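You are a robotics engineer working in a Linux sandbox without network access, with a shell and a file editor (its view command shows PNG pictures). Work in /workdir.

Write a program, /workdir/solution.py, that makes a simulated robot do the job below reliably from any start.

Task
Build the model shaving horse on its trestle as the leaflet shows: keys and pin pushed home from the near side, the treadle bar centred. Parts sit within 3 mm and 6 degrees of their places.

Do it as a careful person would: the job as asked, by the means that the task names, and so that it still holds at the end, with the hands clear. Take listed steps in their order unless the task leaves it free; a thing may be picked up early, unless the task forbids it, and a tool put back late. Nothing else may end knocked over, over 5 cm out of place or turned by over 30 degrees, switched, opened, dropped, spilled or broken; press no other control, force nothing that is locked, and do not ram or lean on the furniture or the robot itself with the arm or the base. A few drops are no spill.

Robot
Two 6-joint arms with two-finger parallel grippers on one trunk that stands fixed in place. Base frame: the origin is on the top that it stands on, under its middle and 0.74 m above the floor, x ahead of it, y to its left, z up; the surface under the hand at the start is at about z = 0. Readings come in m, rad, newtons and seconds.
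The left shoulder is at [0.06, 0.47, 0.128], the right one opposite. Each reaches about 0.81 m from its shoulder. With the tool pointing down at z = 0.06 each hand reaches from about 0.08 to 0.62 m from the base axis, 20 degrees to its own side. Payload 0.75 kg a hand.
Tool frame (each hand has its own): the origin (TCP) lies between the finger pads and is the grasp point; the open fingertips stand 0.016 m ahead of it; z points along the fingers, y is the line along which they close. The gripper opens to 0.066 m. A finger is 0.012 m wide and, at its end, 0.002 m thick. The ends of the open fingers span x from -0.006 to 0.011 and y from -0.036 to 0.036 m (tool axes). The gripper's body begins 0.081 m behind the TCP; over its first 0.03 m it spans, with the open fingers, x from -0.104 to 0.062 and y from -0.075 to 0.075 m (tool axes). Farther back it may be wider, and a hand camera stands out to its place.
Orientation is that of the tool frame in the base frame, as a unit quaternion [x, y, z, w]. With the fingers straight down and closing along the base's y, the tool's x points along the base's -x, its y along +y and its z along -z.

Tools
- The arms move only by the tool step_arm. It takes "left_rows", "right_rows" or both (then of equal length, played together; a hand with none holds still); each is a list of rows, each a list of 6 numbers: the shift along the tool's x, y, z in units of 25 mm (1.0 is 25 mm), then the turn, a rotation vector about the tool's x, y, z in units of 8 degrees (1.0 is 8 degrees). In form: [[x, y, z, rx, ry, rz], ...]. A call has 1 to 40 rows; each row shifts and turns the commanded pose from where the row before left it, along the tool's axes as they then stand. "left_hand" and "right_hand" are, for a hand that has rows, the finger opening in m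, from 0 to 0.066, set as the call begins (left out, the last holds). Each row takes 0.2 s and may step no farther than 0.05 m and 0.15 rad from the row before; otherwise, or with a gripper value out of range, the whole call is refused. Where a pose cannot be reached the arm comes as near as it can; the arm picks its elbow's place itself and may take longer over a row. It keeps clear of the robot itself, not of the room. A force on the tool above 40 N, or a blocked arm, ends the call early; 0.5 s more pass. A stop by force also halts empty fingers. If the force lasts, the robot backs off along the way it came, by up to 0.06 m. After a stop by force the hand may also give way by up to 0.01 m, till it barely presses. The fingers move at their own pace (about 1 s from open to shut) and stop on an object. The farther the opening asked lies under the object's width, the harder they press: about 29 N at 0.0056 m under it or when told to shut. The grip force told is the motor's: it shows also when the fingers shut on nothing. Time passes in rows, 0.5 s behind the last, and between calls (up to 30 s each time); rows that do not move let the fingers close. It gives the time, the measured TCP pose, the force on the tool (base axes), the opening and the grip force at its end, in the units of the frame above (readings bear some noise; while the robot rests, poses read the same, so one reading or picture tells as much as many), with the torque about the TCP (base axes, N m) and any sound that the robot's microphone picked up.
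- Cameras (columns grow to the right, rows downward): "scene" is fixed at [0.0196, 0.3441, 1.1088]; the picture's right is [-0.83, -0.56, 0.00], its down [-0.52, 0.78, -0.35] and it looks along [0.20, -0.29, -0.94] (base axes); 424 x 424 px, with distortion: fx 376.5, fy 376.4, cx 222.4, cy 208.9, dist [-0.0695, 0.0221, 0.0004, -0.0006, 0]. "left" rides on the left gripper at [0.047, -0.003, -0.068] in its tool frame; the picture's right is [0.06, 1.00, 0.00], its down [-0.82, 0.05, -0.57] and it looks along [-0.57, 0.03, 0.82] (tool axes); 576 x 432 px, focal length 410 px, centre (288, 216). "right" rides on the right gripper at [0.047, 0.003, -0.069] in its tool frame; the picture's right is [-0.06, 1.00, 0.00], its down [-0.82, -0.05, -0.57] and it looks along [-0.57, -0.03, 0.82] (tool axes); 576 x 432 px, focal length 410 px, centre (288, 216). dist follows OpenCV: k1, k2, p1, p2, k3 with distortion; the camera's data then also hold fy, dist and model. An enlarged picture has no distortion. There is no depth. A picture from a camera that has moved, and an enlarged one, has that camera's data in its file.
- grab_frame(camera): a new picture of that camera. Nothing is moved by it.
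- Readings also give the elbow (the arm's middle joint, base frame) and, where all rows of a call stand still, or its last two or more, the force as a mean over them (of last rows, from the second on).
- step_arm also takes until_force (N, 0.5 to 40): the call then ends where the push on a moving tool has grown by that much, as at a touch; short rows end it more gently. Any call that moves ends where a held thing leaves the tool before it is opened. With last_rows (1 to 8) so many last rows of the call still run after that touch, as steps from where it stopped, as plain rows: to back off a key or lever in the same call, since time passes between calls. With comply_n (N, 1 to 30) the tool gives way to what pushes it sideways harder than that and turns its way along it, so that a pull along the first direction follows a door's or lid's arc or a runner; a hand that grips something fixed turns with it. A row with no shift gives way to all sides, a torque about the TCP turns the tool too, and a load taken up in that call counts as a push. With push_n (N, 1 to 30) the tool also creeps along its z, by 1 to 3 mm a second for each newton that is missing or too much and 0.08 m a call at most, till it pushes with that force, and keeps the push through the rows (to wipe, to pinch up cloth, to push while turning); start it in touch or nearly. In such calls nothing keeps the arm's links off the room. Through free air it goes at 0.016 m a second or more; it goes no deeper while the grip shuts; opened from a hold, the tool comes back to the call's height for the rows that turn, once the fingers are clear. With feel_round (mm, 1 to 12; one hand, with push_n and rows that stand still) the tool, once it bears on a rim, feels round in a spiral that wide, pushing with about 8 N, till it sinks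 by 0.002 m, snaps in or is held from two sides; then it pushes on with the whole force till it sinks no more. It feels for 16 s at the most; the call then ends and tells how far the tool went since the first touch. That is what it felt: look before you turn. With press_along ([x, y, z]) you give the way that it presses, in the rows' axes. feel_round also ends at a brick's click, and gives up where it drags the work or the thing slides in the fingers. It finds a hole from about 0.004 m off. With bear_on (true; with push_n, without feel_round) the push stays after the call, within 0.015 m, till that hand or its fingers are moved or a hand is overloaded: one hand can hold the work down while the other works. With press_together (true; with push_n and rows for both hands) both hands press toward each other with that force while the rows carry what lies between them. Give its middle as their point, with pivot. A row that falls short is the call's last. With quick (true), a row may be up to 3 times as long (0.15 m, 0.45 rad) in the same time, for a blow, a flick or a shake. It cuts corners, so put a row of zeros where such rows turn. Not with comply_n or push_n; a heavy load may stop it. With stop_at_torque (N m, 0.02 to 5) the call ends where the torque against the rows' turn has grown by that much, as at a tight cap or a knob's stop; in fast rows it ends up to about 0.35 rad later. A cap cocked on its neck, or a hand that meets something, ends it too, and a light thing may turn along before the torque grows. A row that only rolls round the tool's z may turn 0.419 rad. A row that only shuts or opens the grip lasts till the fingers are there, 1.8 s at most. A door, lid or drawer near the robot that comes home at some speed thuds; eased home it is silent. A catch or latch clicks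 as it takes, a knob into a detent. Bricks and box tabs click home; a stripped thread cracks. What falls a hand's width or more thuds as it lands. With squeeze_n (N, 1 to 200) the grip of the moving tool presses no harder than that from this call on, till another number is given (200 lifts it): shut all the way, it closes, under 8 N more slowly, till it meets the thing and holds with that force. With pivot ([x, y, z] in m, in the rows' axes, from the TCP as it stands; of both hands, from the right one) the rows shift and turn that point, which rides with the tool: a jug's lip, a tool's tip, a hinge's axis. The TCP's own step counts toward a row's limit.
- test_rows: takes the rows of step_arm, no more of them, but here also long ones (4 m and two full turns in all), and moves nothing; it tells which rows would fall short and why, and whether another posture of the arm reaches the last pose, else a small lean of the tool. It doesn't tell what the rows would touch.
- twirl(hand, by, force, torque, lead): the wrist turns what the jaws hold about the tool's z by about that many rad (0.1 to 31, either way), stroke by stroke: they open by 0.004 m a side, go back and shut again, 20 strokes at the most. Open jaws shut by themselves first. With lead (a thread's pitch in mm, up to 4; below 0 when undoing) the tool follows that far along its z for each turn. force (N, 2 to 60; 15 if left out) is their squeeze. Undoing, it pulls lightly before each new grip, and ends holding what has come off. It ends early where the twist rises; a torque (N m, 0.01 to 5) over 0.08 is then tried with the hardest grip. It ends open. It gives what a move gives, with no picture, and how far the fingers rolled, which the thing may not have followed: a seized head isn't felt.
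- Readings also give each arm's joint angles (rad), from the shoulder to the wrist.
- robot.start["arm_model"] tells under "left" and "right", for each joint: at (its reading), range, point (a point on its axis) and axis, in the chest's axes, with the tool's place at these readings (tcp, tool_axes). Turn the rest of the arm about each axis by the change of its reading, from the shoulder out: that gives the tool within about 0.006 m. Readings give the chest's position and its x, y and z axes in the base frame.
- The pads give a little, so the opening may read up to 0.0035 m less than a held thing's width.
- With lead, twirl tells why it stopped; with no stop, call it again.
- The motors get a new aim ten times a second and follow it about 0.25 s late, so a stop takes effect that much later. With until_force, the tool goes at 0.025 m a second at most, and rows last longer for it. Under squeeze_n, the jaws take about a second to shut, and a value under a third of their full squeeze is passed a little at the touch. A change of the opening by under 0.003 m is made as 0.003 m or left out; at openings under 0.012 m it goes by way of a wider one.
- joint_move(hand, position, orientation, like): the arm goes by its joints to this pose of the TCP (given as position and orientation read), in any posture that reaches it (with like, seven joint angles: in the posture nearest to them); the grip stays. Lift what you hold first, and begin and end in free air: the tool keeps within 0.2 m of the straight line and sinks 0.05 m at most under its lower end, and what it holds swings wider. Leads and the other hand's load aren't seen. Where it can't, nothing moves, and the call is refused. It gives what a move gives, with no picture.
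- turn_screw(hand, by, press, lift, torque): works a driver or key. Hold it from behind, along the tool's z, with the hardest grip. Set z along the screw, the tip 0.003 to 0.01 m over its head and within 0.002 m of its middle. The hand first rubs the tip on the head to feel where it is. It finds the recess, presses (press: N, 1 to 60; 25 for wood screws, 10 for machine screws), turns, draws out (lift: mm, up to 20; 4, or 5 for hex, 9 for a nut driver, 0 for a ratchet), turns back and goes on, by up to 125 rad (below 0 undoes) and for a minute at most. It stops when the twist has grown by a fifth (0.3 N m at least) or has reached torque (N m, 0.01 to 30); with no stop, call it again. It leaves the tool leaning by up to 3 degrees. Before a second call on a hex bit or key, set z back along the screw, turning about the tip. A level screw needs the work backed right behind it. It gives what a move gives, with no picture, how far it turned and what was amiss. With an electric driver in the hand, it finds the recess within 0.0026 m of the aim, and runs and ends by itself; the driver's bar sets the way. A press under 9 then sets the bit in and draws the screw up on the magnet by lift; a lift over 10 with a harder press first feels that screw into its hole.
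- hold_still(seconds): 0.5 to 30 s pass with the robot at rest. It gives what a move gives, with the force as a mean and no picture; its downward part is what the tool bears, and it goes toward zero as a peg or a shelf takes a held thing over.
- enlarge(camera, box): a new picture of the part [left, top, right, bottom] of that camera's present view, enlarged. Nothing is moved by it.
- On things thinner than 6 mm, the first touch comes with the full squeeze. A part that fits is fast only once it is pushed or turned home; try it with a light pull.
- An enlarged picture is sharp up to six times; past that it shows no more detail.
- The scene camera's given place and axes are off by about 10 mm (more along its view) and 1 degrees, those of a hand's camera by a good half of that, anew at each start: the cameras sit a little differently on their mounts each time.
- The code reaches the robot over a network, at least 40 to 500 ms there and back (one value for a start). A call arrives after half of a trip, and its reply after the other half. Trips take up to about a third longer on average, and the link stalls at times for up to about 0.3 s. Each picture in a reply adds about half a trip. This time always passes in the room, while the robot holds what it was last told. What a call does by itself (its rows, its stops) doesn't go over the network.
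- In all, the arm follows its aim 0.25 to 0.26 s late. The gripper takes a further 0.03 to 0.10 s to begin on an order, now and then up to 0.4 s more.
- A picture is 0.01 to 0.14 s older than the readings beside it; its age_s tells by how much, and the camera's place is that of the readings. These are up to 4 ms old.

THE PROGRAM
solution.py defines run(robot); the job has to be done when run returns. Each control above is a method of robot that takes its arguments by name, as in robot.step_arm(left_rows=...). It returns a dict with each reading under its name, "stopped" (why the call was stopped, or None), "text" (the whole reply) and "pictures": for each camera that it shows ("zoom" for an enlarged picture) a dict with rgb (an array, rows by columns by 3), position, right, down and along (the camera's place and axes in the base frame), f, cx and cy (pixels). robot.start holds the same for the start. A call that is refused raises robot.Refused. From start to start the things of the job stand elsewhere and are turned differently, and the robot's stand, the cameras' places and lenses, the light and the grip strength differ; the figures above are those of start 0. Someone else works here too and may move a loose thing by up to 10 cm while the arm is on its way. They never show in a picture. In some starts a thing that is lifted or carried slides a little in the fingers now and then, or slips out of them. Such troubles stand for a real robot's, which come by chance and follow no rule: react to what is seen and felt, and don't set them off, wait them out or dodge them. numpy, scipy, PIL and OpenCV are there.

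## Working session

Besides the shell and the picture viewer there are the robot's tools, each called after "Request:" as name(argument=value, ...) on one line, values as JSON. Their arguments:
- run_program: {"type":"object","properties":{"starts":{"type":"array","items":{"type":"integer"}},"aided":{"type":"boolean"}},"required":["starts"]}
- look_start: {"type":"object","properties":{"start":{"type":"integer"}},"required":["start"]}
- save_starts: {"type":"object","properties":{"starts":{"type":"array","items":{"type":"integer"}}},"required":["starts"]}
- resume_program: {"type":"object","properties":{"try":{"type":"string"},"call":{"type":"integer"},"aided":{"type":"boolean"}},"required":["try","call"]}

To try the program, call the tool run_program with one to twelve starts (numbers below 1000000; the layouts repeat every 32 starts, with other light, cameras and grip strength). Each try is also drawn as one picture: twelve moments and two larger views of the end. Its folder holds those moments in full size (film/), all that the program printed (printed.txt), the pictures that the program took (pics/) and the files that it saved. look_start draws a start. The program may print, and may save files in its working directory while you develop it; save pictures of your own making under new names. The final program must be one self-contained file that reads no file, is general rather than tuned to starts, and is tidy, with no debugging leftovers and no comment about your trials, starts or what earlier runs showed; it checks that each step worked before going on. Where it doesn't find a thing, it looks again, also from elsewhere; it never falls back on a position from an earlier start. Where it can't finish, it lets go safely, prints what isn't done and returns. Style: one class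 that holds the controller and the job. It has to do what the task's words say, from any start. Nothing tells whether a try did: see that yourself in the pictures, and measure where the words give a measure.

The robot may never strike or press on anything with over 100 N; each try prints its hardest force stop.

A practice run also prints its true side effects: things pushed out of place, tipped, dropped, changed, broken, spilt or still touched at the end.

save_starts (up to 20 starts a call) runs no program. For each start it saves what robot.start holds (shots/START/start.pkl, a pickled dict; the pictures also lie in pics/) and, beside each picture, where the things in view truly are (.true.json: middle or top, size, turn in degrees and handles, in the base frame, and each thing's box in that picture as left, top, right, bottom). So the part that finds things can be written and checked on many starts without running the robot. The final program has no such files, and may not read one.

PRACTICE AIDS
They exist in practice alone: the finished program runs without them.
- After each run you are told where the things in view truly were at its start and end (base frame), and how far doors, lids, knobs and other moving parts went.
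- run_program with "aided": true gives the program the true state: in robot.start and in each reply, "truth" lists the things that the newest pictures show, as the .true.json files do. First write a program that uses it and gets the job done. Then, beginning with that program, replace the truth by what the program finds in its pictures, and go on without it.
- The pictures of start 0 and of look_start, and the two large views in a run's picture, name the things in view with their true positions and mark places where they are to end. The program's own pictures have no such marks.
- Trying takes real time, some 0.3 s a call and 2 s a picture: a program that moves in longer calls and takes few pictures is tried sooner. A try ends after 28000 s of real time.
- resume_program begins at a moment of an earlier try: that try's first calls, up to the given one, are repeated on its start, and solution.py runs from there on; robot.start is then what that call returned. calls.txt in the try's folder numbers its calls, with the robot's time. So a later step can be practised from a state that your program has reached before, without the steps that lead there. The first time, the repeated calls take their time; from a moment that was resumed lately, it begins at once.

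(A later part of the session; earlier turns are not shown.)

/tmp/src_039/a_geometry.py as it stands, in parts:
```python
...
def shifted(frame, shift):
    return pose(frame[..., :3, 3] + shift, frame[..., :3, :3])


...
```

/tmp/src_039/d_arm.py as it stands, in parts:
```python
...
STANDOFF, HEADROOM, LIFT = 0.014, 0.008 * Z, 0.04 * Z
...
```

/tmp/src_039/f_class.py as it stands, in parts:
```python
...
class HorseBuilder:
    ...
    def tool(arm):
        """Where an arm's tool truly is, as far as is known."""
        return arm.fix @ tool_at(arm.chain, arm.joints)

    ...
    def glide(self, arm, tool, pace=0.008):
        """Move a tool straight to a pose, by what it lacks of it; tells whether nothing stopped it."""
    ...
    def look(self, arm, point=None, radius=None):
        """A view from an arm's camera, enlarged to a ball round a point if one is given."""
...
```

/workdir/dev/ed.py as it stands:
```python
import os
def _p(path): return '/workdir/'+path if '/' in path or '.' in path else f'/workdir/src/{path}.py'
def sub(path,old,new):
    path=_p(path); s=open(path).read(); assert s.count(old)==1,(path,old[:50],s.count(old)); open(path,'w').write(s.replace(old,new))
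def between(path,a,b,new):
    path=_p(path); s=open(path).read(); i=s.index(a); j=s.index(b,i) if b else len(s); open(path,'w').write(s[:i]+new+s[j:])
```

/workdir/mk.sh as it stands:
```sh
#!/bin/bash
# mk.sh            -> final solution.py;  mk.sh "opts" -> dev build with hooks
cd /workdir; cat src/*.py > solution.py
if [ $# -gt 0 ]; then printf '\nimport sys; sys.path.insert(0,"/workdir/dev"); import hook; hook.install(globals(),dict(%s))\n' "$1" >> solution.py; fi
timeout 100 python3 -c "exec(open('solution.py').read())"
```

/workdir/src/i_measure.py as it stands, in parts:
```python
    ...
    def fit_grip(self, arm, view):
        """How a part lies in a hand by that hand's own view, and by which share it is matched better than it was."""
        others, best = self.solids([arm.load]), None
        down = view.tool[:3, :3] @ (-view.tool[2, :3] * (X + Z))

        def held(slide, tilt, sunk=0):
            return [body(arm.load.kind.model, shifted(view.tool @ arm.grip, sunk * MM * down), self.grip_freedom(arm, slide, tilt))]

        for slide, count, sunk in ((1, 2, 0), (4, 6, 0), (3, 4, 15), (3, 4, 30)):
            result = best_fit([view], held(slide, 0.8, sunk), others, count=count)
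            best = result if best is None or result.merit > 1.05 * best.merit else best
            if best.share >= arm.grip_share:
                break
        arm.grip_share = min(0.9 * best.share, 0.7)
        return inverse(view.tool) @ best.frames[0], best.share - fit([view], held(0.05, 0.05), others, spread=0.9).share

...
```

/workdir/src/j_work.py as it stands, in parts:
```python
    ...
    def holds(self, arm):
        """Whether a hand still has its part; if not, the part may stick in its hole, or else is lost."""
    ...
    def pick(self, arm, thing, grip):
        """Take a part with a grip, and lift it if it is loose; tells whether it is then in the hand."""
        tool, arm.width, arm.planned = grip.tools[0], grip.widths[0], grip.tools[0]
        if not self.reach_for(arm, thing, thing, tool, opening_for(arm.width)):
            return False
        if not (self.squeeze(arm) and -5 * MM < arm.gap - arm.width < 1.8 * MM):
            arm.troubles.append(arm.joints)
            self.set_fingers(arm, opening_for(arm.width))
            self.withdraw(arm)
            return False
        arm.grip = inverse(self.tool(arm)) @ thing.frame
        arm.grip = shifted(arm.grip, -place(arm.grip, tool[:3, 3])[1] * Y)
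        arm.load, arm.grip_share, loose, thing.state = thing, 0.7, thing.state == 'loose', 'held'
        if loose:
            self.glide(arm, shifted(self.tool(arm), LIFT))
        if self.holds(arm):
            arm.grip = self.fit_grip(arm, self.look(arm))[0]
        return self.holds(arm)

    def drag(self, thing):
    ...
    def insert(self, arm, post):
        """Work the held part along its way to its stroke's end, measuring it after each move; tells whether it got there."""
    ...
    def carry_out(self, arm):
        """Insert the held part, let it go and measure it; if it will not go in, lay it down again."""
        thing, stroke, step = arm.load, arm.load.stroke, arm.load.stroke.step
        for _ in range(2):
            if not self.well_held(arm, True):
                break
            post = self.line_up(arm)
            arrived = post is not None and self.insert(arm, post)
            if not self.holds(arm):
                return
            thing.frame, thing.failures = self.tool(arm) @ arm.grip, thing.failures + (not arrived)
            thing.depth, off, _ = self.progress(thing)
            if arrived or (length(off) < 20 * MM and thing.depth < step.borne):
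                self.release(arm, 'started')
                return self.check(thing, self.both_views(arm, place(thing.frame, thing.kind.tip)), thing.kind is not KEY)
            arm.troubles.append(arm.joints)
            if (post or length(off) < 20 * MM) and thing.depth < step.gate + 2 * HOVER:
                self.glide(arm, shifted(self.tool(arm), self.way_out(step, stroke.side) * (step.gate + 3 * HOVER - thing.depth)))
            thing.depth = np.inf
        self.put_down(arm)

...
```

View /tmp/m.png

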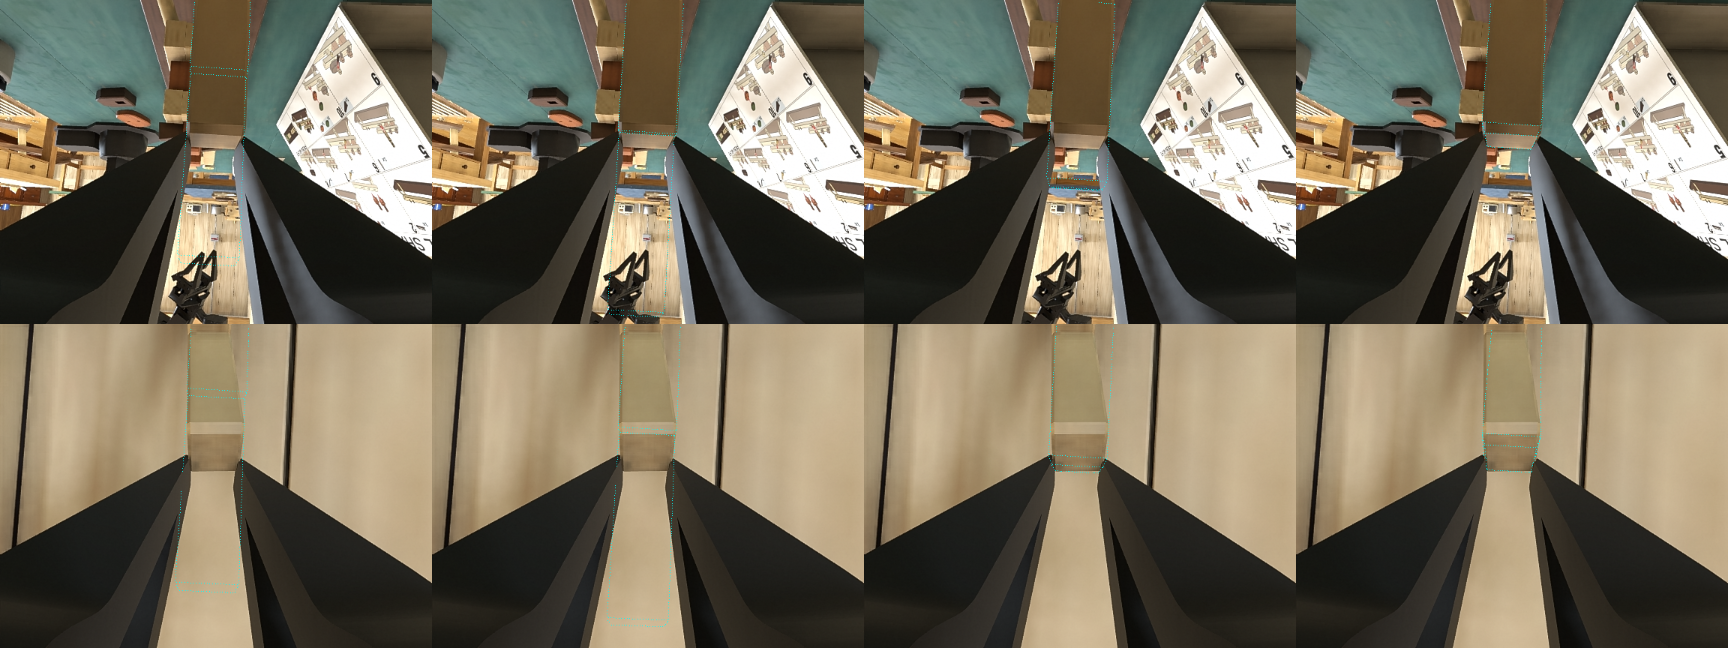

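```bash
cd /workdir && cat > /tmp/e.py <<'E'
import sys; sys.path.insert(0,'/workdir/dev')
from ed import *
sub('i_measure','''            best = result if best is None or result.merit > 1.05 * best.merit else best
''','''            if best is None or (result.merit > 1.05 * best.merit and (not sunk or result.share > best.share + sunk / 200)):
                best = result
''')
sub('j_work','''        if loose:
            self.glide(arm, shifted(self.tool(arm), LIFT))
        if self.holds(arm):
            arm.grip = self.fit_grip(arm, self.look(arm))[0]
        return self.holds(arm)
''','''        for _ in range(2):
            if loose:
                self.glide(arm, shifted(self.tool(arm), LIFT))
            if not self.holds(arm):
                return False
            arm.grip = self.fit_grip(arm, self.look(arm))[0]
            if not loose or (self.tool(arm) @ arm.grip - thing.frame)[2, 3] > 0.65 * LIFT[2]:
                break
        return True
''')
E
python3 /tmp/e.py; ./mk.sh "tmax=3600,fails=9"
```

```text
(no output)
```

Request:
run_program(starts=[229,230,232,233,235,236,239,240], aided=true)

```text
start 229: the program ran to its end; ended at 2752 s after 1243 calls; force stops 0; side effects: none; picture: runs/042_start229/film.png
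truly, at the start (base frame, m): model trestle middle [0.317, -0.015, 0.064], turned -90.0 degrees; cherry riser middle [0.549, 0.055, 0.045], turned -26.0 degrees; cherry riser middle [0.497, 0.246, 0.045], turned 174.0 degrees; slotted bridge middle [0.287, 0.33, 0.01], turned -90.0 degrees; maple lever middle [0.362, 0.304, 0.105], turned -93.0 degrees; walnut horse head middle [0.165, -0.207, 0.011], turned 74.0 degrees; brass pivot pin middle [0.279, -0.271, 0.016], turned -90.0 degrees; walnut treadle bar middle [0.282, -0.313, 0.016], turned -90.0 degrees; tapered walnut key middle [0.41, -0.306, 0.005], turned 78.0 degrees; tapered walnut key middle [0.207, -0.421, 0.005], turned 177.0 degrees; cherry seat board middle [0.419, -0.441, 0.007], turned 23.0 degrees; green leather seat pad middle [0.069, 0.192, 0.008], turned -84.0 degrees; pin rest middle [0.282, -0.355, 0.007], turned -90.0 degrees; leaflet middle [0.585, -0.201, 0.133], turned -90.0 degrees; slotted block middle [0.365, 0.364, 0.012], turned -93.0 degrees
truly, at the end (base frame, m): model trestle middle [0.317, -0.015, 0.064], turned -90.0 degrees; cherry riser middle [0.317, 0.08, 0.136], turned -90.0 degrees; cherry riser middle [0.317, 0.139, 0.137], turned -90.0 degrees; slotted bridge middle [0.317, 0.054, 0.147], turned -90.0 degrees; maple lever middle [0.317, 0.02, 0.116], turned -90.0 degrees; walnut horse head middle [0.317, 0.006, 0.178], turned -90.0 degrees; brass pivot pin middle [0.313, 0.02, 0.146], turned -90.0 degrees; walnut treadle bar middle [0.316, 0.021, 0.044], turned 90.0 degrees; tapered walnut key middle [0.318, 0.079, 0.162], turned -90.0 degrees; tapered walnut key middle [0.318, 0.139, 0.163], turned -90.0 degrees; tapered walnut key middle [0.318, 0.019, 0.194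], turned -90.0 degrees; cherry seat board middle [0.317, -0.145, 0.114], turned 90.0 degrees; green leather seat pad middle [0.317, -0.145, 0.129], turned 90.0 degrees; slotted block middle [0.365, 0.364, 0.012], turned -93.0 degrees; pin rest middle [0.282, -0.355, 0.007], turned -90.0 degrees; leaflet middle [0.585, -0.201, 0.133], turned -90.0 degrees
truly, parts that move: tan card box inner wall turns from 90 (shut) to 0 (open) degrees: -0 at the start, -0 to -0 on the way, -0 at the end; tan card box left front ear turns from 90 (shut) to 0 (open) degrees: -0 at the start, -0 to -0 on the way, -0 at the end
The shaving horse is built.

start 230: the program ran to its end; ended at 3275 s after 1386 calls; force stops 0; side effects: none; picture: runs/042_start230/film.png
truly, at the start (base frame, m): model trestle middle [0.402, 0.037, 0.064], turned -90.0 degrees; cherry riser middle [0.64, 0.337, 0.045], turned -1.0 degrees; cherry riser middle [0.253, 0.144, 0.045], turned -135.0 degrees; slotted bridge middle [0.282, 0.439, 0.01], turned -53.0 degrees; maple lever middle [0.433, 0.324, 0.105], turned -93.0 degrees; walnut horse head middle [0.257, -0.155, 0.011], turned -164.0 degrees; brass pivot pin middle [0.32, -0.231, 0.016], turned -86.0 degrees; walnut treadle bar middle [0.327, -0.272, 0.016], turned -86.0 degrees; tapered walnut key middle [0.162, -0.313, 0.005], turned 90.0 degrees; tapered walnut key middle [0.445, -0.23, 0.005], turned -22.0 degrees; tapered walnut key middle [0.399, -0.445, 0.005], turned -126.0 degrees; cherry seat board middle [0.484, -0.418, 0.007], turned -12.0 degrees; green leather seat pad middle [0.147, 0.164, 0.008], turned 162.0 degrees; pin rest middle [0.33, -0.314, 0.007], turned -86.0 degrees; slotted block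 middle [0.436, 0.384, 0.012], turned -93.0 degrees; leaflet middle [0.647, -0.104, 0.133], turned -90.0 degrees
truly, at the end (base frame, m): model trestle middle [0.413, 0.051, 0.064], turned -92.0 degrees; cherry riser middle [0.416, 0.146, 0.136], turned -92.0 degrees; cherry riser middle [0.418, 0.206, 0.137], turned -92.0 degrees; slotted bridge middle [0.415, 0.121, 0.147], turned -92.0 degrees; maple lever middle [0.414, 0.086, 0.116], turned -92.0 degrees; walnut horse head middle [0.414, 0.072, 0.178], turned -92.0 degrees; brass pivot pin middle [0.41, 0.086, 0.146], turned -92.0 degrees; walnut treadle bar middle [0.415, 0.086, 0.044], turned -92.0 degrees; tapered walnut key middle [0.415, 0.086, 0.194], turned -92.0 degrees; tapered walnut key middle [0.417, 0.146, 0.162], turned -92.0 degrees; tapered walnut key middle [0.419, 0.206, 0.163], turned -91.0 degrees; cherry seat board middle [0.41, -0.079, 0.114], turned -91.0 degrees; green leather seat pad middle [0.41, -0.079, 0.129], turned -92.0 degrees; pin rest middle [0.329, -0.314, 0.007], turned -86.0 degrees; slotted block middle [0.436, 0.384, 0.012], turned -93.0 degrees; paint carton middle [0.319, -0.655, 0.01], turned -86.0 degrees
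truly, parts that move: tan card box left front ear turns from 90 (shut) to 0 (open) degrees: -0 at the start, -0 to -0 on the way, -0 at the end; tan card box inner wall turns from 90 (shut) to 0 (open) degrees: -0 at the start, -0 to -0 on the way, -0 at the end; tan card box wall top turns from 90 (shut) to 0 (open) degrees: -0 at the start, -0 to -0 on the way, -0 at the end; tan card box front wall turns from 90 (shut) to 0 (open) degrees: -0 at the start, -0 to -0 on the way, -0 at the end
The shaving horse is built.

start 232: the program ran to its end; ended at 2759 s after 1301 calls; force stops 0; side effects: none; picture: runs/042_start232/film.png
truly, at the start (base frame, m): model trestle middle [0.319, 0.04, 0.064], turned -90.0 degrees; cherry riser middle [0.427, 0.195, 0.045], turned 172.0 degrees; cherry riser middle [0.553, 0.453, 0.045], turned -40.0 degrees; slotted bridge middle [0.355, 0.4, 0.01], turned -82.0 degrees; maple lever middle [0.5, 0.247, 0.105], turned -100.0 degrees; walnut horse head middle [0.126, 0.028, 0.011], turned 163.0 degrees; brass pivot pin middle [0.292, -0.222, 0.016], turned -92.0 degrees; walnut treadle bar middle [0.294, -0.264, 0.016], turned -92.0 degrees; tapered walnut key middle [0.191, -0.324, 0.005], turned 98.0 degrees; tapered walnut key middle [0.292, -0.348, 0.017], turned -92.0 degrees; tapered walnut key middle [0.358, -0.428, 0.005], turned -138.0 degrees; cherry seat board middle [0.387, -0.33, 0.007], turned -101.0 degrees; green leather seat pad middle [0.165, 0.333, 0.008], turned -156.0 degrees; pin rest middle [0.293, -0.306, 0.007], turned -92.0 degrees; leaflet middle [0.556, -0.205, 0.133], turned -90.0 degrees; slotted block middle [0.511, 0.306, 0.012], turned -100.0 degrees
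truly, at the end (base frame, m): model trestle middle [0.319, 0.04, 0.064], turned -90.0 degrees; cherry riser middle [0.32, 0.134, 0.136], turned -91.0 degrees; cherry riser middle [0.321, 0.194, 0.137], turned -90.0 degrees; slotted bridge middle [0.32, 0.109, 0.147], turned -90.0 degrees; maple lever middle [0.32, 0.074, 0.116], turned -91.0 degrees; walnut horse head middle [0.32, 0.061, 0.178], turned -91.0 degrees; brass pivot pin middle [0.316, 0.074, 0.146], turned -90.0 degrees; walnut treadle bar middle [0.319, 0.074, 0.044], turned 89.0 degrees; tapered walnut key middle [0.321, 0.134, 0.162], turned -90.0 degrees; tapered walnut key middle [0.32, 0.073, 0.194], turned -91.0 degrees; tapered walnut key middle [0.321, 0.193, 0.163], turned -90.0 degrees; cherry seat board middle [0.318, -0.09, 0.114], turned 89.0 degrees; green leather seat pad middle [0.318, -0.09, 0.129], turned -91.0 degrees; pin rest middle [0.292, -0.306, 0.007], turned -92.0 degrees; slotted block middle [0.511, 0.306, 0.012], turned -100.0 degrees; leaflet middle [0.556, -0.205, 0.133], turned -90.0 degrees
truly, parts that move: tan card box inner wall turns from 90 (shut) to 0 (open) degrees: -0 at the start, -0 to -0 on the way, -0 at the end; tan card box wall top turns from 90 (shut) to 0 (open) degrees: -0 at the start, -0 to -0 on the way, -0 at the end
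The shaving horse is built.

start 233: the program ran to its end; ended at 2596 s after 1226 calls; force stops 0; side effects: none; picture: runs/042_start233/film.png
truly, at the start (base frame, m): model trestle middle [0.327, 0.025, 0.064], turned -81.0 degrees; cherry riser middle [0.629, 0.43, 0.045], turned -128.0 degrees; cherry riser middle [0.539, 0.449, 0.045], turned -151.0 degrees; slotted bridge middle [0.312, 0.424, 0.01], turned -94.0 degrees; maple lever middle [0.454, 0.3, 0.105], turned -81.0 degrees; walnut horse head middle [0.513, 0.114, 0.011], turned 147.0 degrees; brass pivot pin middle [0.358, -0.251, 0.016], turned -92.0 degrees; walnut treadle bar middle [0.36, -0.293, 0.016], turned -92.0 degrees; tapered walnut key middle [0.216, -0.321, 0.005], turned -149.0 degrees; tapered walnut key middle [0.39, -0.426, 0.005], turned -164.0 degrees; tapered walnut key middle [0.243, -0.397, 0.005], turned 56.0 degrees; cherry seat board middle [0.477, -0.322, 0.007], turned 168.0 degrees; green leather seat pad middle [0.153, 0.305, 0.008], turned 5.0 degrees; slotted block middle [0.445, 0.359, 0.012], turned -81.0 degrees; pin rest middle [0.358, -0.335, 0.007], turned -92.0 degrees; leaflet middle [0.642, -0.179, 0.133], turned -87.0 degrees
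truly, at the end (base frame, m): model trestle middle [0.328, 0.025, 0.064], turned -81.0 degrees; cherry riser middle [0.312, 0.118, 0.136], turned -81.0 degrees; cherry riser middle [0.303, 0.177, 0.137], turned -81.0 degrees; slotted bridge middle [0.317, 0.093, 0.147], turned -81.0 degrees; maple lever middle [0.322, 0.059, 0.116], turned -81.0 degrees; walnut horse head middle [0.324, 0.046, 0.178], turned -81.0 degrees; brass pivot pin middle [0.319, 0.058, 0.146], turned -81.0 degrees; walnut treadle bar middle [0.32, 0.058, 0.044], turned 99.0 degrees; tapered walnut key middle [0.312, 0.117, 0.162], turned -81.0 degrees; tapered walnut key middle [0.322, 0.058, 0.194], turned -81.0 degrees; tapered walnut key middle [0.304, 0.177, 0.163], turned -80.0 degrees; cherry seat board middle [0.349, -0.103, 0.114], turned -80.0 degrees; green leather seat pad middle [0.349, -0.103, 0.129], turned 100.0 degrees; pin rest middle [0.358, -0.335, 0.007], turned -92.0 degrees; slotted block middle [0.445, 0.359, 0.012], turned -81.0 degrees; leaflet middle [0.642, -0.179, 0.133], turned -87.0 degrees
truly, parts that move: tan card box left front ear turns from 90 (shut) to 0 (open) degrees: -0 at the start, -0 to -0 on the way, -0 at the end
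The shaving horse is built.

start 235: the program ran to its end; ended at 4561 s after 2264 calls; force stops 1, the hardest at 43 N; side effects: none; picture: runs/042_start235/film.png
truly, at the start (base frame, m): model trestle middle [0.403, 0.051, 0.064], turned -89.0 degrees; cherry riser middle [0.415, 0.419, 0.045], turned 96.0 degrees; cherry riser middle [0.578, 0.186, 0.045], turned -141.0 degrees; slotted bridge middle [0.188, 0.344, 0.01], turned 80.0 degrees; maple lever middle [0.55, 0.322, 0.105], turned -70.0 degrees; walnut horse head middle [0.208, -0.369, 0.011], turned 131.0 degrees; brass pivot pin middle [0.372, -0.204, 0.016], turned -100.0 degrees; walnut treadle bar middle [0.368, -0.246, 0.016], turned -100.0 degrees; tapered walnut key middle [0.361, -0.288, 0.017], turned -100.0 degrees; tapered walnut key middle [0.227, -0.274, 0.005], turned -174.0 degrees; tapered walnut key middle [0.313, -0.426, 0.005], turned -46.0 degrees; cherry seat board middle [0.571, -0.43, 0.007], turned 175.0 degrees; green leather seat pad middle [0.271, 0.131, 0.008], turned -126.0 degrees; pin rest middle [0.361, -0.288, 0.007], turned -100.0 degrees; leaflet middle [0.608, -0.136, 0.133], turned -97.0 degrees; slotted block middle [0.529, 0.378, 0.012], turned -70.0 degrees
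truly, at the end (base frame, m): model trestle middle [0.404, 0.052, 0.064], turned -90.0 degrees; cherry riser middle [0.404, 0.207, 0.136], turned -90.0 degrees; cherry riser middle [0.404, 0.147, 0.136], turned -90.0 degrees; slotted bridge middle [0.404, 0.122, 0.147], turned -90.0 degrees; maple lever middle [0.404, 0.085, 0.116], turned -90.0 degrees; walnut horse head middle [0.404, 0.074, 0.179], turned -90.0 degrees; brass pivot pin middle [0.401, 0.086, 0.146], turned -90.0 degrees; walnut treadle bar middle [0.404, 0.084, 0.044], turned -90.0 degrees; tapered walnut key middle [0.403, 0.146, 0.162], turned -90.0 degrees; tapered walnut key middle [0.405, 0.392, 0.028], turned 124.0 degrees; tapered walnut key middle [0.401, 0.206, 0.163], turned -89.0 degrees; cherry seat board middle [0.571, -0.43, 0.007], turned 175.0 degrees; green leather seat pad middle [0.271, 0.131, 0.008], turned -126.0 degrees; pin rest middle [0.361, -0.289, 0.007], turned -100.0 degrees; slotted block middle [0.529, 0.379, 0.012], turned -70.0 degrees; paint carton middle [0.319, -0.655, 0.01], turned -86.0 degrees
truly, parts that move: tan card box inner wall turns from 90 (shut) to 0 (open) degrees: -0 at the start, -0 to -0 on the way, -0 at the end; tan card box left front ear turns from 90 (shut) to 0 (open) degrees: -0 at the start, -0 to -0 on the way, -0 at the end; tan card box wall top turns from 90 (shut) to 0 (open) degrees: -0 at the start, -0 to -0 on the way, -0 at the end; tan card box right front ear turns from 90 (shut) to 0 (open) degrees: -0 at the start, -0 to -0 on the way, -0 at the end; tan card box front wall turns from 90 (shut) to 0 (open) degrees: -0 at the start, -0 to -0 on the way, -0 at the end
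Not in place: key, seat, pad.

start 236: the program ran to its end; ended at 3129 s after 1350 calls; force stops 0; side effects: none; picture: runs/042_start236/film.png
truly, at the start (base frame, m): model trestle middle [0.361, 0.032, 0.064], turned -90.0 degrees; cherry riser middle [0.479, 0.159, 0.045], turned 62.0 degrees; cherry riser middle [0.655, 0.317, 0.045], turned 99.0 degrees; slotted bridge middle [0.314, 0.373, 0.01], turned -91.0 degrees; maple lever middle [0.429, 0.308, 0.105], turned -105.0 degrees; walnut horse head middle [0.212, -0.092, 0.011], turned 89.0 degrees; brass pivot pin middle [0.349, -0.217, 0.016], turned -86.0 degrees; walnut treadle bar middle [0.355, -0.258, 0.016], turned -86.0 degrees; tapered walnut key middle [0.274, -0.321, 0.005], turned 116.0 degrees; tapered walnut key middle [0.361, -0.342, 0.017], turned -86.0 degrees; cherry seat board middle [0.484, -0.434, 0.007], turned 2.0 degrees; green leather seat pad middle [0.14, 0.289, 0.008], turned 134.0 degrees; leaflet middle [0.616, -0.116, 0.133], turned -89.0 degrees; pin rest middle [0.358, -0.3, 0.007], turned -86.0 degrees; slotted block middle [0.445, 0.366, 0.012], turned -105.0 degrees
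truly, at the end (base frame, m): model trestle middle [0.362, 0.032, 0.064], turned -90.0 degrees; cherry riser middle [0.363, 0.186, 0.137], turned -90.0 degrees; cherry riser middle [0.363, 0.126, 0.136], turned -90.0 degrees; slotted bridge middle [0.363, 0.101, 0.147], turned -90.0 degrees; maple lever middle [0.362, 0.066, 0.116], turned -90.0 degrees; walnut horse head middle [0.363, 0.052, 0.178], turned -90.0 degrees; brass pivot pin middle [0.359, 0.066, 0.146], turned -90.0 degrees; walnut treadle bar middle [0.362, 0.068, 0.044], turned 89.0 degrees; tapered walnut key middle [0.364, 0.186, 0.163], turned -90.0 degrees; tapered walnut key middle [0.364, 0.126, 0.162], turned -90.0 degrees; tapered walnut key middle [0.363, 0.064, 0.194], turned -91.0 degrees; cherry seat board middle [0.362, -0.098, 0.114], turned -90.0 degrees; green leather seat pad middle [0.362, -0.098, 0.129], turned 89.0 degrees; pin rest middle [0.358, -0.301, 0.007], turned -86.0 degrees; slotted block middle [0.445, 0.366, 0.012], turned -105.0 degrees; paint carton middle [0.319, -0.655, 0.01], turned -86.0 degrees
truly, parts that move: tan card box left front ear turns from 90 (shut) to 0 (open) degrees: -0 at the start, -0 to -0 on the way, -0 at the end; tan card box inner wall turns from 90 (shut) to 0 (open) degrees: -0 at the start, -0 to -0 on the way, -0 at the end; tan card box wall top turns from 90 (shut) to 0 (open) degrees: -0 at the start, -0 to -0 on the way, -0 at the end
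The shaving horse is built.

start 239: the program ran to its end; ended at 3113 s after 1369 calls; force stops 0; side effects: none; picture: runs/042_start239/film.png
truly, at the start (base frame, m): model trestle middle [0.339, 0.026, 0.064], turned -89.0 degrees; cherry riser middle [0.608, 0.395, 0.045], turned -28.0 degrees; cherry riser middle [0.376, 0.283, 0.045], turned 39.0 degrees; slotted bridge middle [0.24, 0.371, 0.01], turned -90.0 degrees; maple lever middle [0.455, 0.313, 0.105], turned -92.0 degrees; walnut horse head middle [0.474, -0.029, 0.011], turned -174.0 degrees; brass pivot pin middle [0.363, -0.225, 0.016], turned -91.0 degrees; walnut treadle bar middle [0.365, -0.267, 0.016], turned -91.0 degrees; tapered walnut key middle [0.468, -0.201, 0.005], turned -86.0 degrees; tapered walnut key middle [0.364, -0.351, 0.017], turned -91.0 degrees; tapered walnut key middle [0.262, -0.378, 0.005], turned -139.0 degrees; cherry seat board middle [0.264, -0.505, 0.007], turned 105.0 degrees; green leather seat pad middle [0.553, 0.168, 0.008], turned -83.0 degrees; pin rest middle [0.365, -0.309, 0.007], turned -91.0 degrees; leaflet middle [0.643, -0.176, 0.133], turned -89.0 degrees; slotted block middle [0.457, 0.373, 0.012], turned -92.0 degrees
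truly, at the end (base frame, m): model trestle middle [0.339, 0.026, 0.064], turned -89.0 degrees; cherry riser middle [0.337, 0.18, 0.137], turned -90.0 degrees; cherry riser middle [0.338, 0.121, 0.136], turned -90.0 degrees; slotted bridge middle [0.338, 0.095, 0.147], turned -90.0 degrees; maple lever middle [0.338, 0.061, 0.116], turned -90.0 degrees; walnut horse head middle [0.338, 0.047, 0.178], turned -89.0 degrees; brass pivot pin middle [0.334, 0.06, 0.146], turned 80.0 degrees; walnut treadle bar middle [0.338, 0.062, 0.044], turned 90.0 degrees; tapered walnut key middle [0.338, 0.18, 0.163], turned -89.0 degrees; tapered walnut key middle [0.339, 0.06, 0.194], turned -90.0 degrees; tapered walnut key middle [0.339, 0.12, 0.162], turned -90.0 degrees; cherry seat board middle [0.34, -0.104, 0.114], turned 90.0 degrees; green leather seat pad middle [0.34, -0.104, 0.129], turned 90.0 degrees; pin rest middle [0.365, -0.309, 0.007], turned -91.0 degrees; slotted block middle [0.457, 0.373, 0.012], turned -92.0 degrees; paint carton middle [0.319, -0.655, 0.01], turned -86.0 degrees
truly, parts that move: tan card box inner wall turns from 90 (shut) to 0 (open) degrees: -0 at the start, -0 to -0 on the way, -0 at the end; tan card box wall top turns from 90 (shut) to 0 (open) degrees: -0 at the start, -0 to -0 on the way, -0 at the end; tan card box left front ear turns from 90 (shut) to 0 (open) degrees: -0 at the start, -0 to -0 on the way, -0 at the end
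The shaving horse is built.

start 240: the program ran to its end; ended at 2789 s after 1341 calls; force stops 0; side effects: none; picture: runs/042_start240/film.png
truly, at the start (base frame, m): model trestle middle [0.241, 0.021, 0.064], turned -89.0 degrees; cherry riser middle [0.452, 0.329, 0.045], turned 35.0 degrees; cherry riser middle [0.209, 0.414, 0.045], turned 65.0 degrees; slotted bridge middle [0.488, 0.154, 0.01], turned -89.0 degrees; maple lever middle [0.322, 0.281, 0.105], turned -82.0 degrees; walnut horse head middle [0.306, -0.348, 0.011], turned -76.0 degrees; brass pivot pin middle [0.214, -0.218, 0.016], turned -87.0 degrees; walnut treadle bar middle [0.22, -0.259, 0.016], turned -87.0 degrees; tapered walnut key middle [0.075, -0.256, 0.005], turned -9.0 degrees; tapered walnut key middle [0.225, -0.343, 0.017], turned -87.0 degrees; tapered walnut key middle [0.342, -0.445, 0.005], turned -150.0 degrees; cherry seat board middle [0.21, -0.512, 0.007], turned 7.0 degrees; green leather seat pad middle [0.093, 0.174, 0.008], turned -115.0 degrees; leaflet middle [0.512, -0.232, 0.133], turned -82.0 degrees; pin rest middle [0.222, -0.301, 0.007], turned -87.0 degrees; slotted block middle [0.314, 0.34, 0.012], turned -82.0 degrees
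truly, at the end (base frame, m): model trestle middle [0.241, 0.021, 0.064], turned -89.0 degrees; cherry riser middle [0.239, 0.176, 0.136], turned -89.0 degrees; cherry riser middle [0.24, 0.116, 0.136], turned -89.0 degrees; slotted bridge middle [0.24, 0.091, 0.147], turned -89.0 degrees; maple lever middle [0.241, 0.054, 0.116], turned -89.0 degrees; walnut horse head middle [0.242, 0.044, 0.179], turned -89.0 degrees; brass pivot pin middle [0.237, 0.056, 0.146], turned -89.0 degrees; walnut treadle bar middle [0.241, 0.052, 0.044], turned 90.0 degrees; tapered walnut key middle [0.242, 0.058, 0.194], turned -90.0 degrees; tapered walnut key middle [0.239, 0.116, 0.162], turned -90.0 degrees; tapered walnut key middle [0.234, 0.176, 0.163], turned -88.0 degrees; cherry seat board middle [0.21, -0.512, 0.007], turned 7.0 degrees; green leather seat pad middle [0.093, 0.174, 0.008], turned -115.0 degrees; slotted block middle [0.314, 0.34, 0.012], turned -82.0 degrees; pin rest middle [0.222, -0.303, 0.007], turned -87.0 degrees; leaflet middle [0.512, -0.232, 0.133], turned -82.0 degrees
truly, parts that move: tan card box inner wall turns from 90 (shut) to 0 (open) degrees: -0 at the start, -0 to -0 on the way, -0 at the end; tan card box left front ear turns from 90 (shut) to 0 (open) degrees: -0 at the start, -0 to -0 on the way, -0 at the end
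```

```bash
cd /workdir; ./lg 042_start235 0 5000 '> build|plan |STOP|TEXT|< pick False|check |< insert|find |well_held False|> drag' | awk '$1>900' | head -90
```

```text
905 plan treadle bar:loose@[36.4 -24.6 1.6] R cost 4.3 at [0. -58. 9.7] z [0.4 -0.1 -0.9] w 9 side 1 end 41 
955 < insert (32s)
961 check treadle bar:started@[35.9 8.7 4.1] depth 41.5 
1002 < insert (28s)
1008 check treadle bar:built@[40.1 8.4 4.3] depth -0.6 
1008 > build 9
1014 plan head:loose@[20.4 -37. 0.1] R cost 5.0 at [-8. 0. 20.7] z [-0.2 0.3 -0.9] w 48 relay (15s)
1046 plan head:loose@[24.2 2.7 0.] L cost 1.3 at [-6.7 0. 21.1] z [-0.3 0. -1.] w 48 side 1 end 0 
1100 < insert (36s)
1106 check head:built@[40. 7.4 16.8] depth 0.0 
1106 > build 10
1119 find False key:loose 
1167 find False key:loose 
1213 find False key:loose (7s)
1260 find False key:loose 
1306 find False key:loose 
1356 find False key:loose 
1403 find False key:loose 
1451 find False key:loose 
1497 find False key:loose 
1545 find False key:loose 
1593 find False key:loose 
1641 find False key:loose 
1688 find False key:loose 
1737 find False key:loose 
1783 find False key:loose 
1832 find False key:loose 
1881 find False key:loose 
1929 find False key:loose 
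1976 find False key:loose 
2024 find False key:loose 
2071 find False key:loose 
2120 find False key:loose 
2168 find False key:loose 
2217 find False key:loose 
2264 find False key:loose 
```

```bash
cd /workdir && ./lg 042_start240 0 5000 '> build|plan |STOP|TEXT|< pick False|check |< insert|find |well_held False|> drag|pinch' | awk '$1>200' | head -100; tail -3 runs/042_start240/log.txt
```

```text
206 plan riser:loose@[21.7 41.6 0.] L cost 0.6 at [0. 0. 78.] z [0. -0. -1.] w 14 side 1 end 0 
256 < insert (33s)
262 check riser:built@[24.8 11.6 9.1] depth 0.6 
262 > build 3
268 plan bridge:loose@[49.6 15.6 0.1] L cost 1.3 at [-46.4 0. 20.4] z [0. -0.1 -1.] w 44 side 1 end 0 
323 < insert (40s)
329 check bridge:built@[24.9 9. 13.8] depth 3.9 
329 > build 4
330 plan key:loose@[8.4 -25.4 0.5] R cost 18.7 at [3.2 -20.9 17.] z [-0.3 -0. -1.] w 11 relay 
330 plan key:loose@[35.1 -44.5 0.4] R cost 6.2 at [0. -18.6 12.6] z [-0.2 0.3 -0.9] w 8 relay 
330 plan key:loose@[23.3 -34.2 1.6] R cost 6.6 at [0. -25.4 12.6] z [0.2 0. -1.] w 8 relay 
335 plan key:loose@[35. -44.4 0.5] R cost 6.1 at [0. -25.4 12.6] z [0.1 -0.2 -1.] w 8 relay (6s)
362 plan key:loose@[8.4 -25.4 0.5] R cost 18.7 at [3.2 -20.9 17.] z [-0.3 -0. -1.] w 11 relay 
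362 plan key:loose@[38.3 4.7 0.5] L cost 2.2 at [0. -23.7 12.9] z [0. 0. -1.] w 8 side 1 end 0 
362 plan key:loose@[23.3 -34.2 1.6] R cost 6.5 at [0. -23.7 12.9] z [0. 0. -1.] w 8 relay 
367 plan key:loose@[38.3 4.7 0.5] L cost 2.2 at [0. -23.7 12.9] z [0. 0. -1.] w 8 side 1 end 0 
424 < insert (43s)
430 check key:started@[24.6 17.6 16.2] depth 2.7 
431 > pinch key:started@[24.6 17.6 16.2]
449 check key:built@[24.9 17.5 16.] depth -0.2 
449 < pinch (11s)
449 > build 5
450 plan key:loose@[8.4 -25.4 0.5] R cost 18.7 at [3.2 -20.9 17.] z [-0.3 -0. -1.] w 11 relay 
450 plan key:loose@[23.3 -34.2 1.6] R cost 6.8 at [0. -23.7 12.9] z [0. 0. -1.] w 8 relay 
455 plan key:loose@[23.3 -34.2 1.6] R cost 6.7 at [0. -25.4 12.6] z [0.2 0. -1.] w 8 relay 
482 plan key:loose@[8.4 -25.4 0.5] R cost 18.7 at [3.2 -20.9 17.] z [-0.3 -0. -1.] w 11 relay 
482 plan key:loose@[38. 6.2 0.5] L cost 2.3 at [0. -22. 13.] z [-0.1 -0.1 -1.] w 8 side 1 end 0 
487 plan key:loose@[38. 6.2 0.5] L cost 2.3 at [0. -22. 13.] z [-0. -0.1 -1.] w 8 side 1 end 0 
552 < insert (49s)
558 check key:started@[24.8 11.6 16.2] depth 1.9 
559 > pinch key:started@[24.8 11.6 16.2]
575 check key:built@[24.9 11.6 16.1] depth 0.6 
575 < pinch (12s)
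575 > build 6
582 plan lever:loose@[33.1 28.2 0.8] L cost 0.7 at [0. 0. 172.] z [0.1 -0.4 -0.9] w 14 side 1 end 0 
653 < insert (67s)
659 check lever:built@[24.9 5.6 1.8] depth -0.0 
659 > build 7
665 plan pin:loose@[22.4 -21.7 1.8] R cost 8.4 at [0. -30. 13.] z [-0. -0. -1.] w 14 relay 
697 plan pin:loose@[40. -40.4 0.7] R cost 4.8 at [0. -26.6 12.6] z [-0.1 0.2 -1.] w 14 side 1 end 26 
755 < insert (40s)
761 check pin:started@[22.1 5.5 14.4] depth 26.5 
798 < insert (29s)
804 check pin:built@[24.8 5.6 14.7] depth -0.1 
804 > build 8
810 plan treadle bar:loose@[22.9 -25.9 1.6] R cost 6.7 at [0. -54. 10.5] z [0. 0. -1.] w 9 side -1 end 41 
868 < insert (41s)
874 check treadle bar:started@[29.2 5.5 4.2] depth 41.7 
929 < insert (24s)
935 check treadle bar:built@[25. 5.1 4.4] depth -0.4 
935 > build 9
941 plan head:loose@[31.4 -34.8 0.] R cost 1.6 at [1.3 0. 20.1] z [-0.1 0.5 -0.9] w 48 side 1 end 0 
993 < insert (46s)
999 check head:built@[25. 4.5 16.8] depth 0.1 
999 > build 10
1005 plan key:loose@[8.4 -25.5 0.5] R cost 18.7 at [3.2 -20.9 17.] z [-0.3 -0. -1.] w 11 relay 
1036 plan key:loose@[37.2 -1.2 0.5] L cost 2.9 at [0. -22. 13.] z [-0.1 -0. -1.] w 8 side 1 end 0 
1103 < insert (52s)
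1109 check key:started@[25.2 5.8 19.4] depth 1.0 
1110 > pinch key:started@[25.2 5.8 19.4]
1130 check key:built@[25.2 5.8 19.4] depth 0.4 
1130 < pinch (16s)
1130 > build 11
1136 plan seat:loose@[21.7 -51.1 0.1] R cost 2.7 at [0. 5. 19.] z [-0. 0.4 -0.9] w 58 side 1 end 0 
1138 TEXT right hand out of reach, approached as far as the arm can: row 14 (row 14: the arm would meet the robot's body; short by
1139 < pick False 
1156 find seat:loose@[21.9 -51.1 0.1] 
1159 plan seat:loose@[21.8 -51. 0.1] R cost 4.4 at [0. 5. 19.] z [-0. 0.4 -0.9] w 58 side 1 end 0 
1161 TEXT right hand out of reach, approached as far as the arm can: row 14 (row 14: the arm would meet the robot's body; short by
1162 < pick False 
1179 find seat:loose@[21.9 -51.1 0.1] 
1182 plan seat:loose@[21.8 -51.1 0.1] R cost 5.1 at [0. 5. 19.] z [-0. 0.4 -0.9] w 58 side 1 end 0 
1186 TEXT right hand out of reach, approached as far as the arm can: row 1 (row 1: the arm would meet the robot's body; short by 0
1189 < pick False 
1206 find seat:loose@[21.9 -51. 0.1] 
1209 plan seat:loose@[21.8 -51. 0.1] R cost 6.3 at [0. 5. 19.] z [-0. 0.4 -0.9] w 58 side 1 end 0 
1211 TEXT right hand out of reach, approached as far as the arm can: row 18 (row 18: the arm would meet the robot's body; short by
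1212 < pick False 
1229 find seat:loose@[21.9 -51.1 0.1] 
1232 plan seat:loose@[21.8 -51.1 0.1] R cost 6.7 at [0. 5. 19.] z [-0. 0.4 -0.9] w 58 side 1 end 0 
1234 TEXT right hand out of reach, approached as far as the arm can: row 21 (row 21: the arm would meet the robot's body; short by
1235 < pick False 
1252 find seat:loose@[21.9 -51. 0.1] 
1255 plan seat:loose@[21.8 -51. 0.1] R cost 7.3 at [0. 5. 19.] z [-0. 0.4 -0.9] w 58 side 1 end 0 
1257 TEXT right hand out of reach, approached as far as the arm can: row 32 (row 32: the arm would meet the robot's body; short by
1258 < pick False 
1275 find seat:loose@[21.9 -51. 0.1] 
1278 plan seat:loose@[21.8 -51. 0.1] R cost 7.8 at [0. 5. 19.] z [-0. 0.4 -0.9] w 58 side 1 end 0 
1281 TEXT right hand out of reach, approached as far as the arm can: row 16 (row 16: the arm would meet the robot's body; short by
1282 < pick False 
1299 find seat:loose@[21.9 -51. 0.1] 
1302 plan seat:loose@[21.8 -51. 0.1] R cost 7.2 at [0. 3.4 19.6] z [-0. 0.3 -1.] w 58 side 1 end 0 
1305 TEXT right hand out of reach, approached as far as the arm can: row 15 (row 15: the arm would meet the robot's body; short by
1306 < pick False 
1323 find seat:loose@[21.9 -51.1 0.1] 
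1326 plan seat:loose@[21.9 -51.1 0.1] R cost 7.5 at [0. 3.4 19.6] z [-0. 0.3 -1.] w 58 side 1 end 0 
1329 TEXT right hand out of reach, approached as far as the arm can: row 19 (row 19: the arm would meet the robot's body; short by
1330 < pick False 
[1341 1604s]  === checkpoint 1341 seat
[1341 1604s] stopped
[1341 1604s] END
```

```bash
cd /workdir && grep -l test_rows runs/*/solution.py | head; d=$(grep -l test_rows runs/*/solution.py | tail -1); grep -n "test_rows" -B25 -A12 $d | tail -70 | cut -c1-200; ls $(dirname $d); head -c 1500 $(dirname $d)/printed.txt
```

```text
runs/005_start9/solution.py
runs/012_start3/solution.py
runs/018_start3/solution.py
runs/020_start3/solution.py
1-import sys; sys.path.insert(0,'/workdir/dev')
2-from ex3 import *
3-def run(robot):
4-    e=HorseBuilder(Spy(robot)); a=e.arms[0]; P=e.robot.p
5-    for x in e.arms: e.renew_command(x)
6-    for x in e.arms: e.park(x)
7-    for lean,bend in ((-0.2,1.7),(0.1,1.2),(-0.4,2.0)):
8-      o=[]
9-      for w in np.r_[1.3:2.6:0.06,-1.1:-2.4:-0.08]:
10-        q=np.array([w,lean,bend,0,np.pi-lean-bend-0.3,0.5]); T=tool_at(a.drawn,q)
11:        D=inverse(a.command)@T; r=robot.test_rows(left_rows=[np.r_[D[:3,3]/0.025,turn_vector(D[:3,:3])/(8*DEG)].tolist()])['text']
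12-        o.append(f"{w:.2f}"+('Y' if 'every row' in r else 'A' if 'another posture' in r else 'n'))
13-      P(lean,bend,' '.join(o))
14-    for w in (1.3,1.4,1.5,1.6,1.75,1.9,2.0):
15-        q=np.array([w,-0.2,1.6,0,1.6,0.5]); T=tool_at(a.drawn,q)
16-        try:
17-            r=e.robot.joint_move(hand='left',position=T[:3,3].tolist(),orientation=Rotation.from_matrix(T[:3,:3]).as_quat().tolist())
18-            P(w,T[:3,3].round(2),r['left_joint angles'],r['stopped'])
19-        except robot.Refused as x: P(w,'REF',x)
calls.txt
film
film.png
log.txt
pics
printed.txt
solution.py
```

```bash
cd /workdir && ./lg 042_start235 0 900 '> build|plan |STOP|TEXT|< pick False|check |< insert|find |well_held False|> drag' | head -60; ./lg 042_start235 0 100 | tail -30
```

```text
93 find bridge:loose@[18. 34.3 0.2] (27s)
93 find slotted block:loose@[52.3 38.1 -0.2] (11s)
93 find pin rest:loose@[35.8 -28.8 0.1] (9s)
93 find lever:loose@[54.4 32.4 0.7] (15s)
93 find seat:loose@[56.9 -42.9 0.] (14s)
93 find head:loose@[20.4 -37. 0.1] (15s)
93 find pad:loose@[26.4 13.1 0.] (11s)
93 find riser:loose@[57.2 18.8 -0.1] (24s)
93 find riser:loose@[40.8 42.1 0.] (16s)
93 find treadle bar:loose@[36.5 -24.6 1.6] (27s)
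93 find pin:loose@[36.8 -20.4 1.8] (15s)
93 find key:loose@[22.4 -27.4 0.5] (33s)
93 find key:loose@[31. -42.6 0.5] (27s)
93 find key:loose@[35.8 -28.7 1.6] (23s)
93 > build 1
94 plan riser:loose@[57.2 18.8 -0.1] L cost 0.5 at [0. 0. 78.] z [0.2 -0.2 -1.] w 18 side 1 end 0 
94 plan riser:loose@[40.8 42.1 0.] L cost 0.3 at [0. 0. 78.] z [0. 0. -1.] w 18 side 1 end 0 
102 plan riser:loose@[40.8 42.1 0.] L cost 0.3 at [0. 0. 78.] z [-0. 0. -1.] w 14 side 1 end 0 
158 < insert (31s)
164 check riser:built@[39.5 20.7 9.] depth -0.3 
164 > build 2
174 plan riser:loose@[57.3 18.7 -0.] L cost 0.5 at [0. 0. 78.] z [0.2 -0.2 -1.] w 18 side 1 end 0 
217 < insert (19s)
223 check riser:built@[39.6 14.6 9.2] depth 1.0 
223 > build 3
229 plan bridge:loose@[18. 34.3 0.2] L cost 1.3 at [-45. 0. 20.5] z [0. -0. -1.] w 44 side 1 end 0 
286 < insert (39s)
292 check bridge:built@[39.7 12.2 13.6] depth 4.2 
292 > build 4
293 plan key:loose@[22.4 -27.4 0.5] R cost 5.6 at [0. -23.7 12.9] z [0. -0. -1.] w 8 relay (15s)
293 plan key:loose@[31. -42.6 0.5] R cost 5.7 at [0. -23.7 12.9] z [0. 0. -1.] w 8 relay (8s)
293 plan key:loose@[35.8 -28.7 1.6] R cost 5.8 at [0. -23.7 12.9] z [0. -0. -1.] w 8 relay (10s)
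298 plan key:loose@[22.4 -27.4 0.5] R cost 5.6 at [0. -23.7 12.9] z [0. -0. -1.] w 8 relay (13s)
324 plan key:loose@[27.2 1.5 0.5] L cost 1.9 at [0. -23.7 12.9] z [-0. 0. -1.] w 8 side 1 end 0 
324 plan key:loose@[31. -42.6 0.5] R cost 5.7 at [0. -22. 13.] z [-0. -0.1 -1.] w 8 relay (15s)
324 plan key:loose@[35.8 -28.7 1.6] R cost 5.9 at [0. -23.7 12.9] z [0. -0. -1.] w 8 relay (9s)
329 plan key:loose@[27.2 1.5 0.5] L cost 1.9 at [0. -23.7 12.9] z [-0. 0. -1.] w 8 side 1 end 0 
382 well_held False [-0.4 -4. -10.5][-4.7 -0.9 1.2] 
382 < insert False (46s)
383 well_held False [-0.4 -4. -10.5][-4.7 -0.9 1.2] 
394 STOP stopped in row 8 (left hand): the force on the tool passed its limit at 43 N (the readings are from after the stop); the 
407 plan key:loose@[37.7 38. 0.5] L cost 2.3 at [0. -28.5 11.3] z [-0.3 -0.2 -0.9] w 8 side 1 end 0 
407 plan key:loose@[31. -42.6 0.5] R cost 6.1 at [0. -23.7 12.9] z [0. 0. -1.] w 8 relay (8s)
407 plan key:loose@[35.8 -28.7 1.6] R cost 6.3 at [0. -23.7 12.9] z [0. -0. -1.] w 8 relay (9s)
419 find False key:loose 
470 find key:loose@[33.8 4.7 0.5] (8s)
470 plan key:loose@[33.8 4.7 0.5] NONE 
470 plan key:loose@[31. -42.6 0.5] R cost 6.1 at [0. -23.7 12.9] z [0. 0. -1.] w 8 relay (8s)
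470 plan key:loose@[35.8 -28.7 1.6] R cost 6.3 at [0. -23.7 12.9] z [0. -0. -1.] w 8 relay (7s)
473 plan key:loose@[31. -42.7 0.5] R cost 6.1 at [0. -23.7 12.9] z [0. 0. -1.] w 8 relay (11s)
499 plan key:loose@[33.8 4.7 0.5] NONE 
499 plan key:loose@[27.8 -8.7 0.5] L cost 2.4 at [0. -28.5 11.3] z [0. -0.4 -0.9] w 8 side 1 end 0 
499 plan key:loose@[35.8 -28.7 1.6] R cost 6.3 at [0. -23.7 12.9] z [0. -0. -1.] w 8 relay (9s)
502 plan key:loose@[27.7 -8.7 0.5] L cost 2.4 at [0. -28.5 11.3] z [0. -0.4 -0.9] w 8 side 1 end 0 
600 < insert (72s)
606 check key:started@[40. 20.4 16.1] depth 1.9 
625 check key:built@[40.1 20.4 16.1] depth 0.1 
625 > build 5
626 plan key:loose@[33.8 4.7 0.5] NONE 
626 plan key:loose@[35.8 -28.7 1.6] R cost 6.2 at [0. -23.7 12.9] z [0. -0. -1.] w 8 relay (13s)
0 > explore
92 learn_arms [39.8 5.2] -89.0 (8s)
92 find_walls [74.3 64.7] 
93 find bridge:loose@[18. 34.3 0.2] (27s)
93 find slotted block:loose@[52.3 38.1 -0.2] (11s)
93 find pin rest:loose@[35.8 -28.8 0.1] (9s)
93 find lever:loose@[54.4 32.4 0.7] (15s)
93 find seat:loose@[56.9 -42.9 0.] (14s)
93 find head:loose@[20.4 -37. 0.1] (15s)
93 find pad:loose@[26.4 13.1 0.] (11s)
93 find riser:loose@[57.2 18.8 -0.1] (24s)
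93 find riser:loose@[40.8 42.1 0.] (16s)
93 find treadle bar:loose@[36.5 -24.6 1.6] (27s)
93 find pin:loose@[36.8 -20.4 1.8] (15s)
93 find key:loose@[22.4 -27.4 0.5] (33s)
93 find key:loose@[31. -42.6 0.5] (27s)
93 find key:loose@[35.8 -28.7 1.6] (23s)
93 < explore (346s)
93 > build 1
94 === checkpoint 94 riser
94 plan riser:loose@[57.2 18.8 -0.1] L cost 0.5 at [0. 0. 78.] z [0.2 -0.2 -1.] w 18 side 1 end 0 
94 plan riser:loose@[40.8 42.1 0.] L cost 0.3 at [0. 0. 78.] z [0. 0. -1.] w 18 side 1 end 0 
94 > inspect riser:loose@[40.8 42.1 0.]
99 locate #1 sh 0.75 col 0.86 m 145 d [0.4 0. 0.][0. 0.1 0.6] arm [-0.5 0. -1.2][-0.1 -0.2 -0.1] 
99 locate #2 sh 0.79 col 0.86 m 154 d [0.2 0.1 0.][0. 0.1 0.4] arm [-0.3 -0. -1.4][-0.1 -0.1 -0.1] 
```

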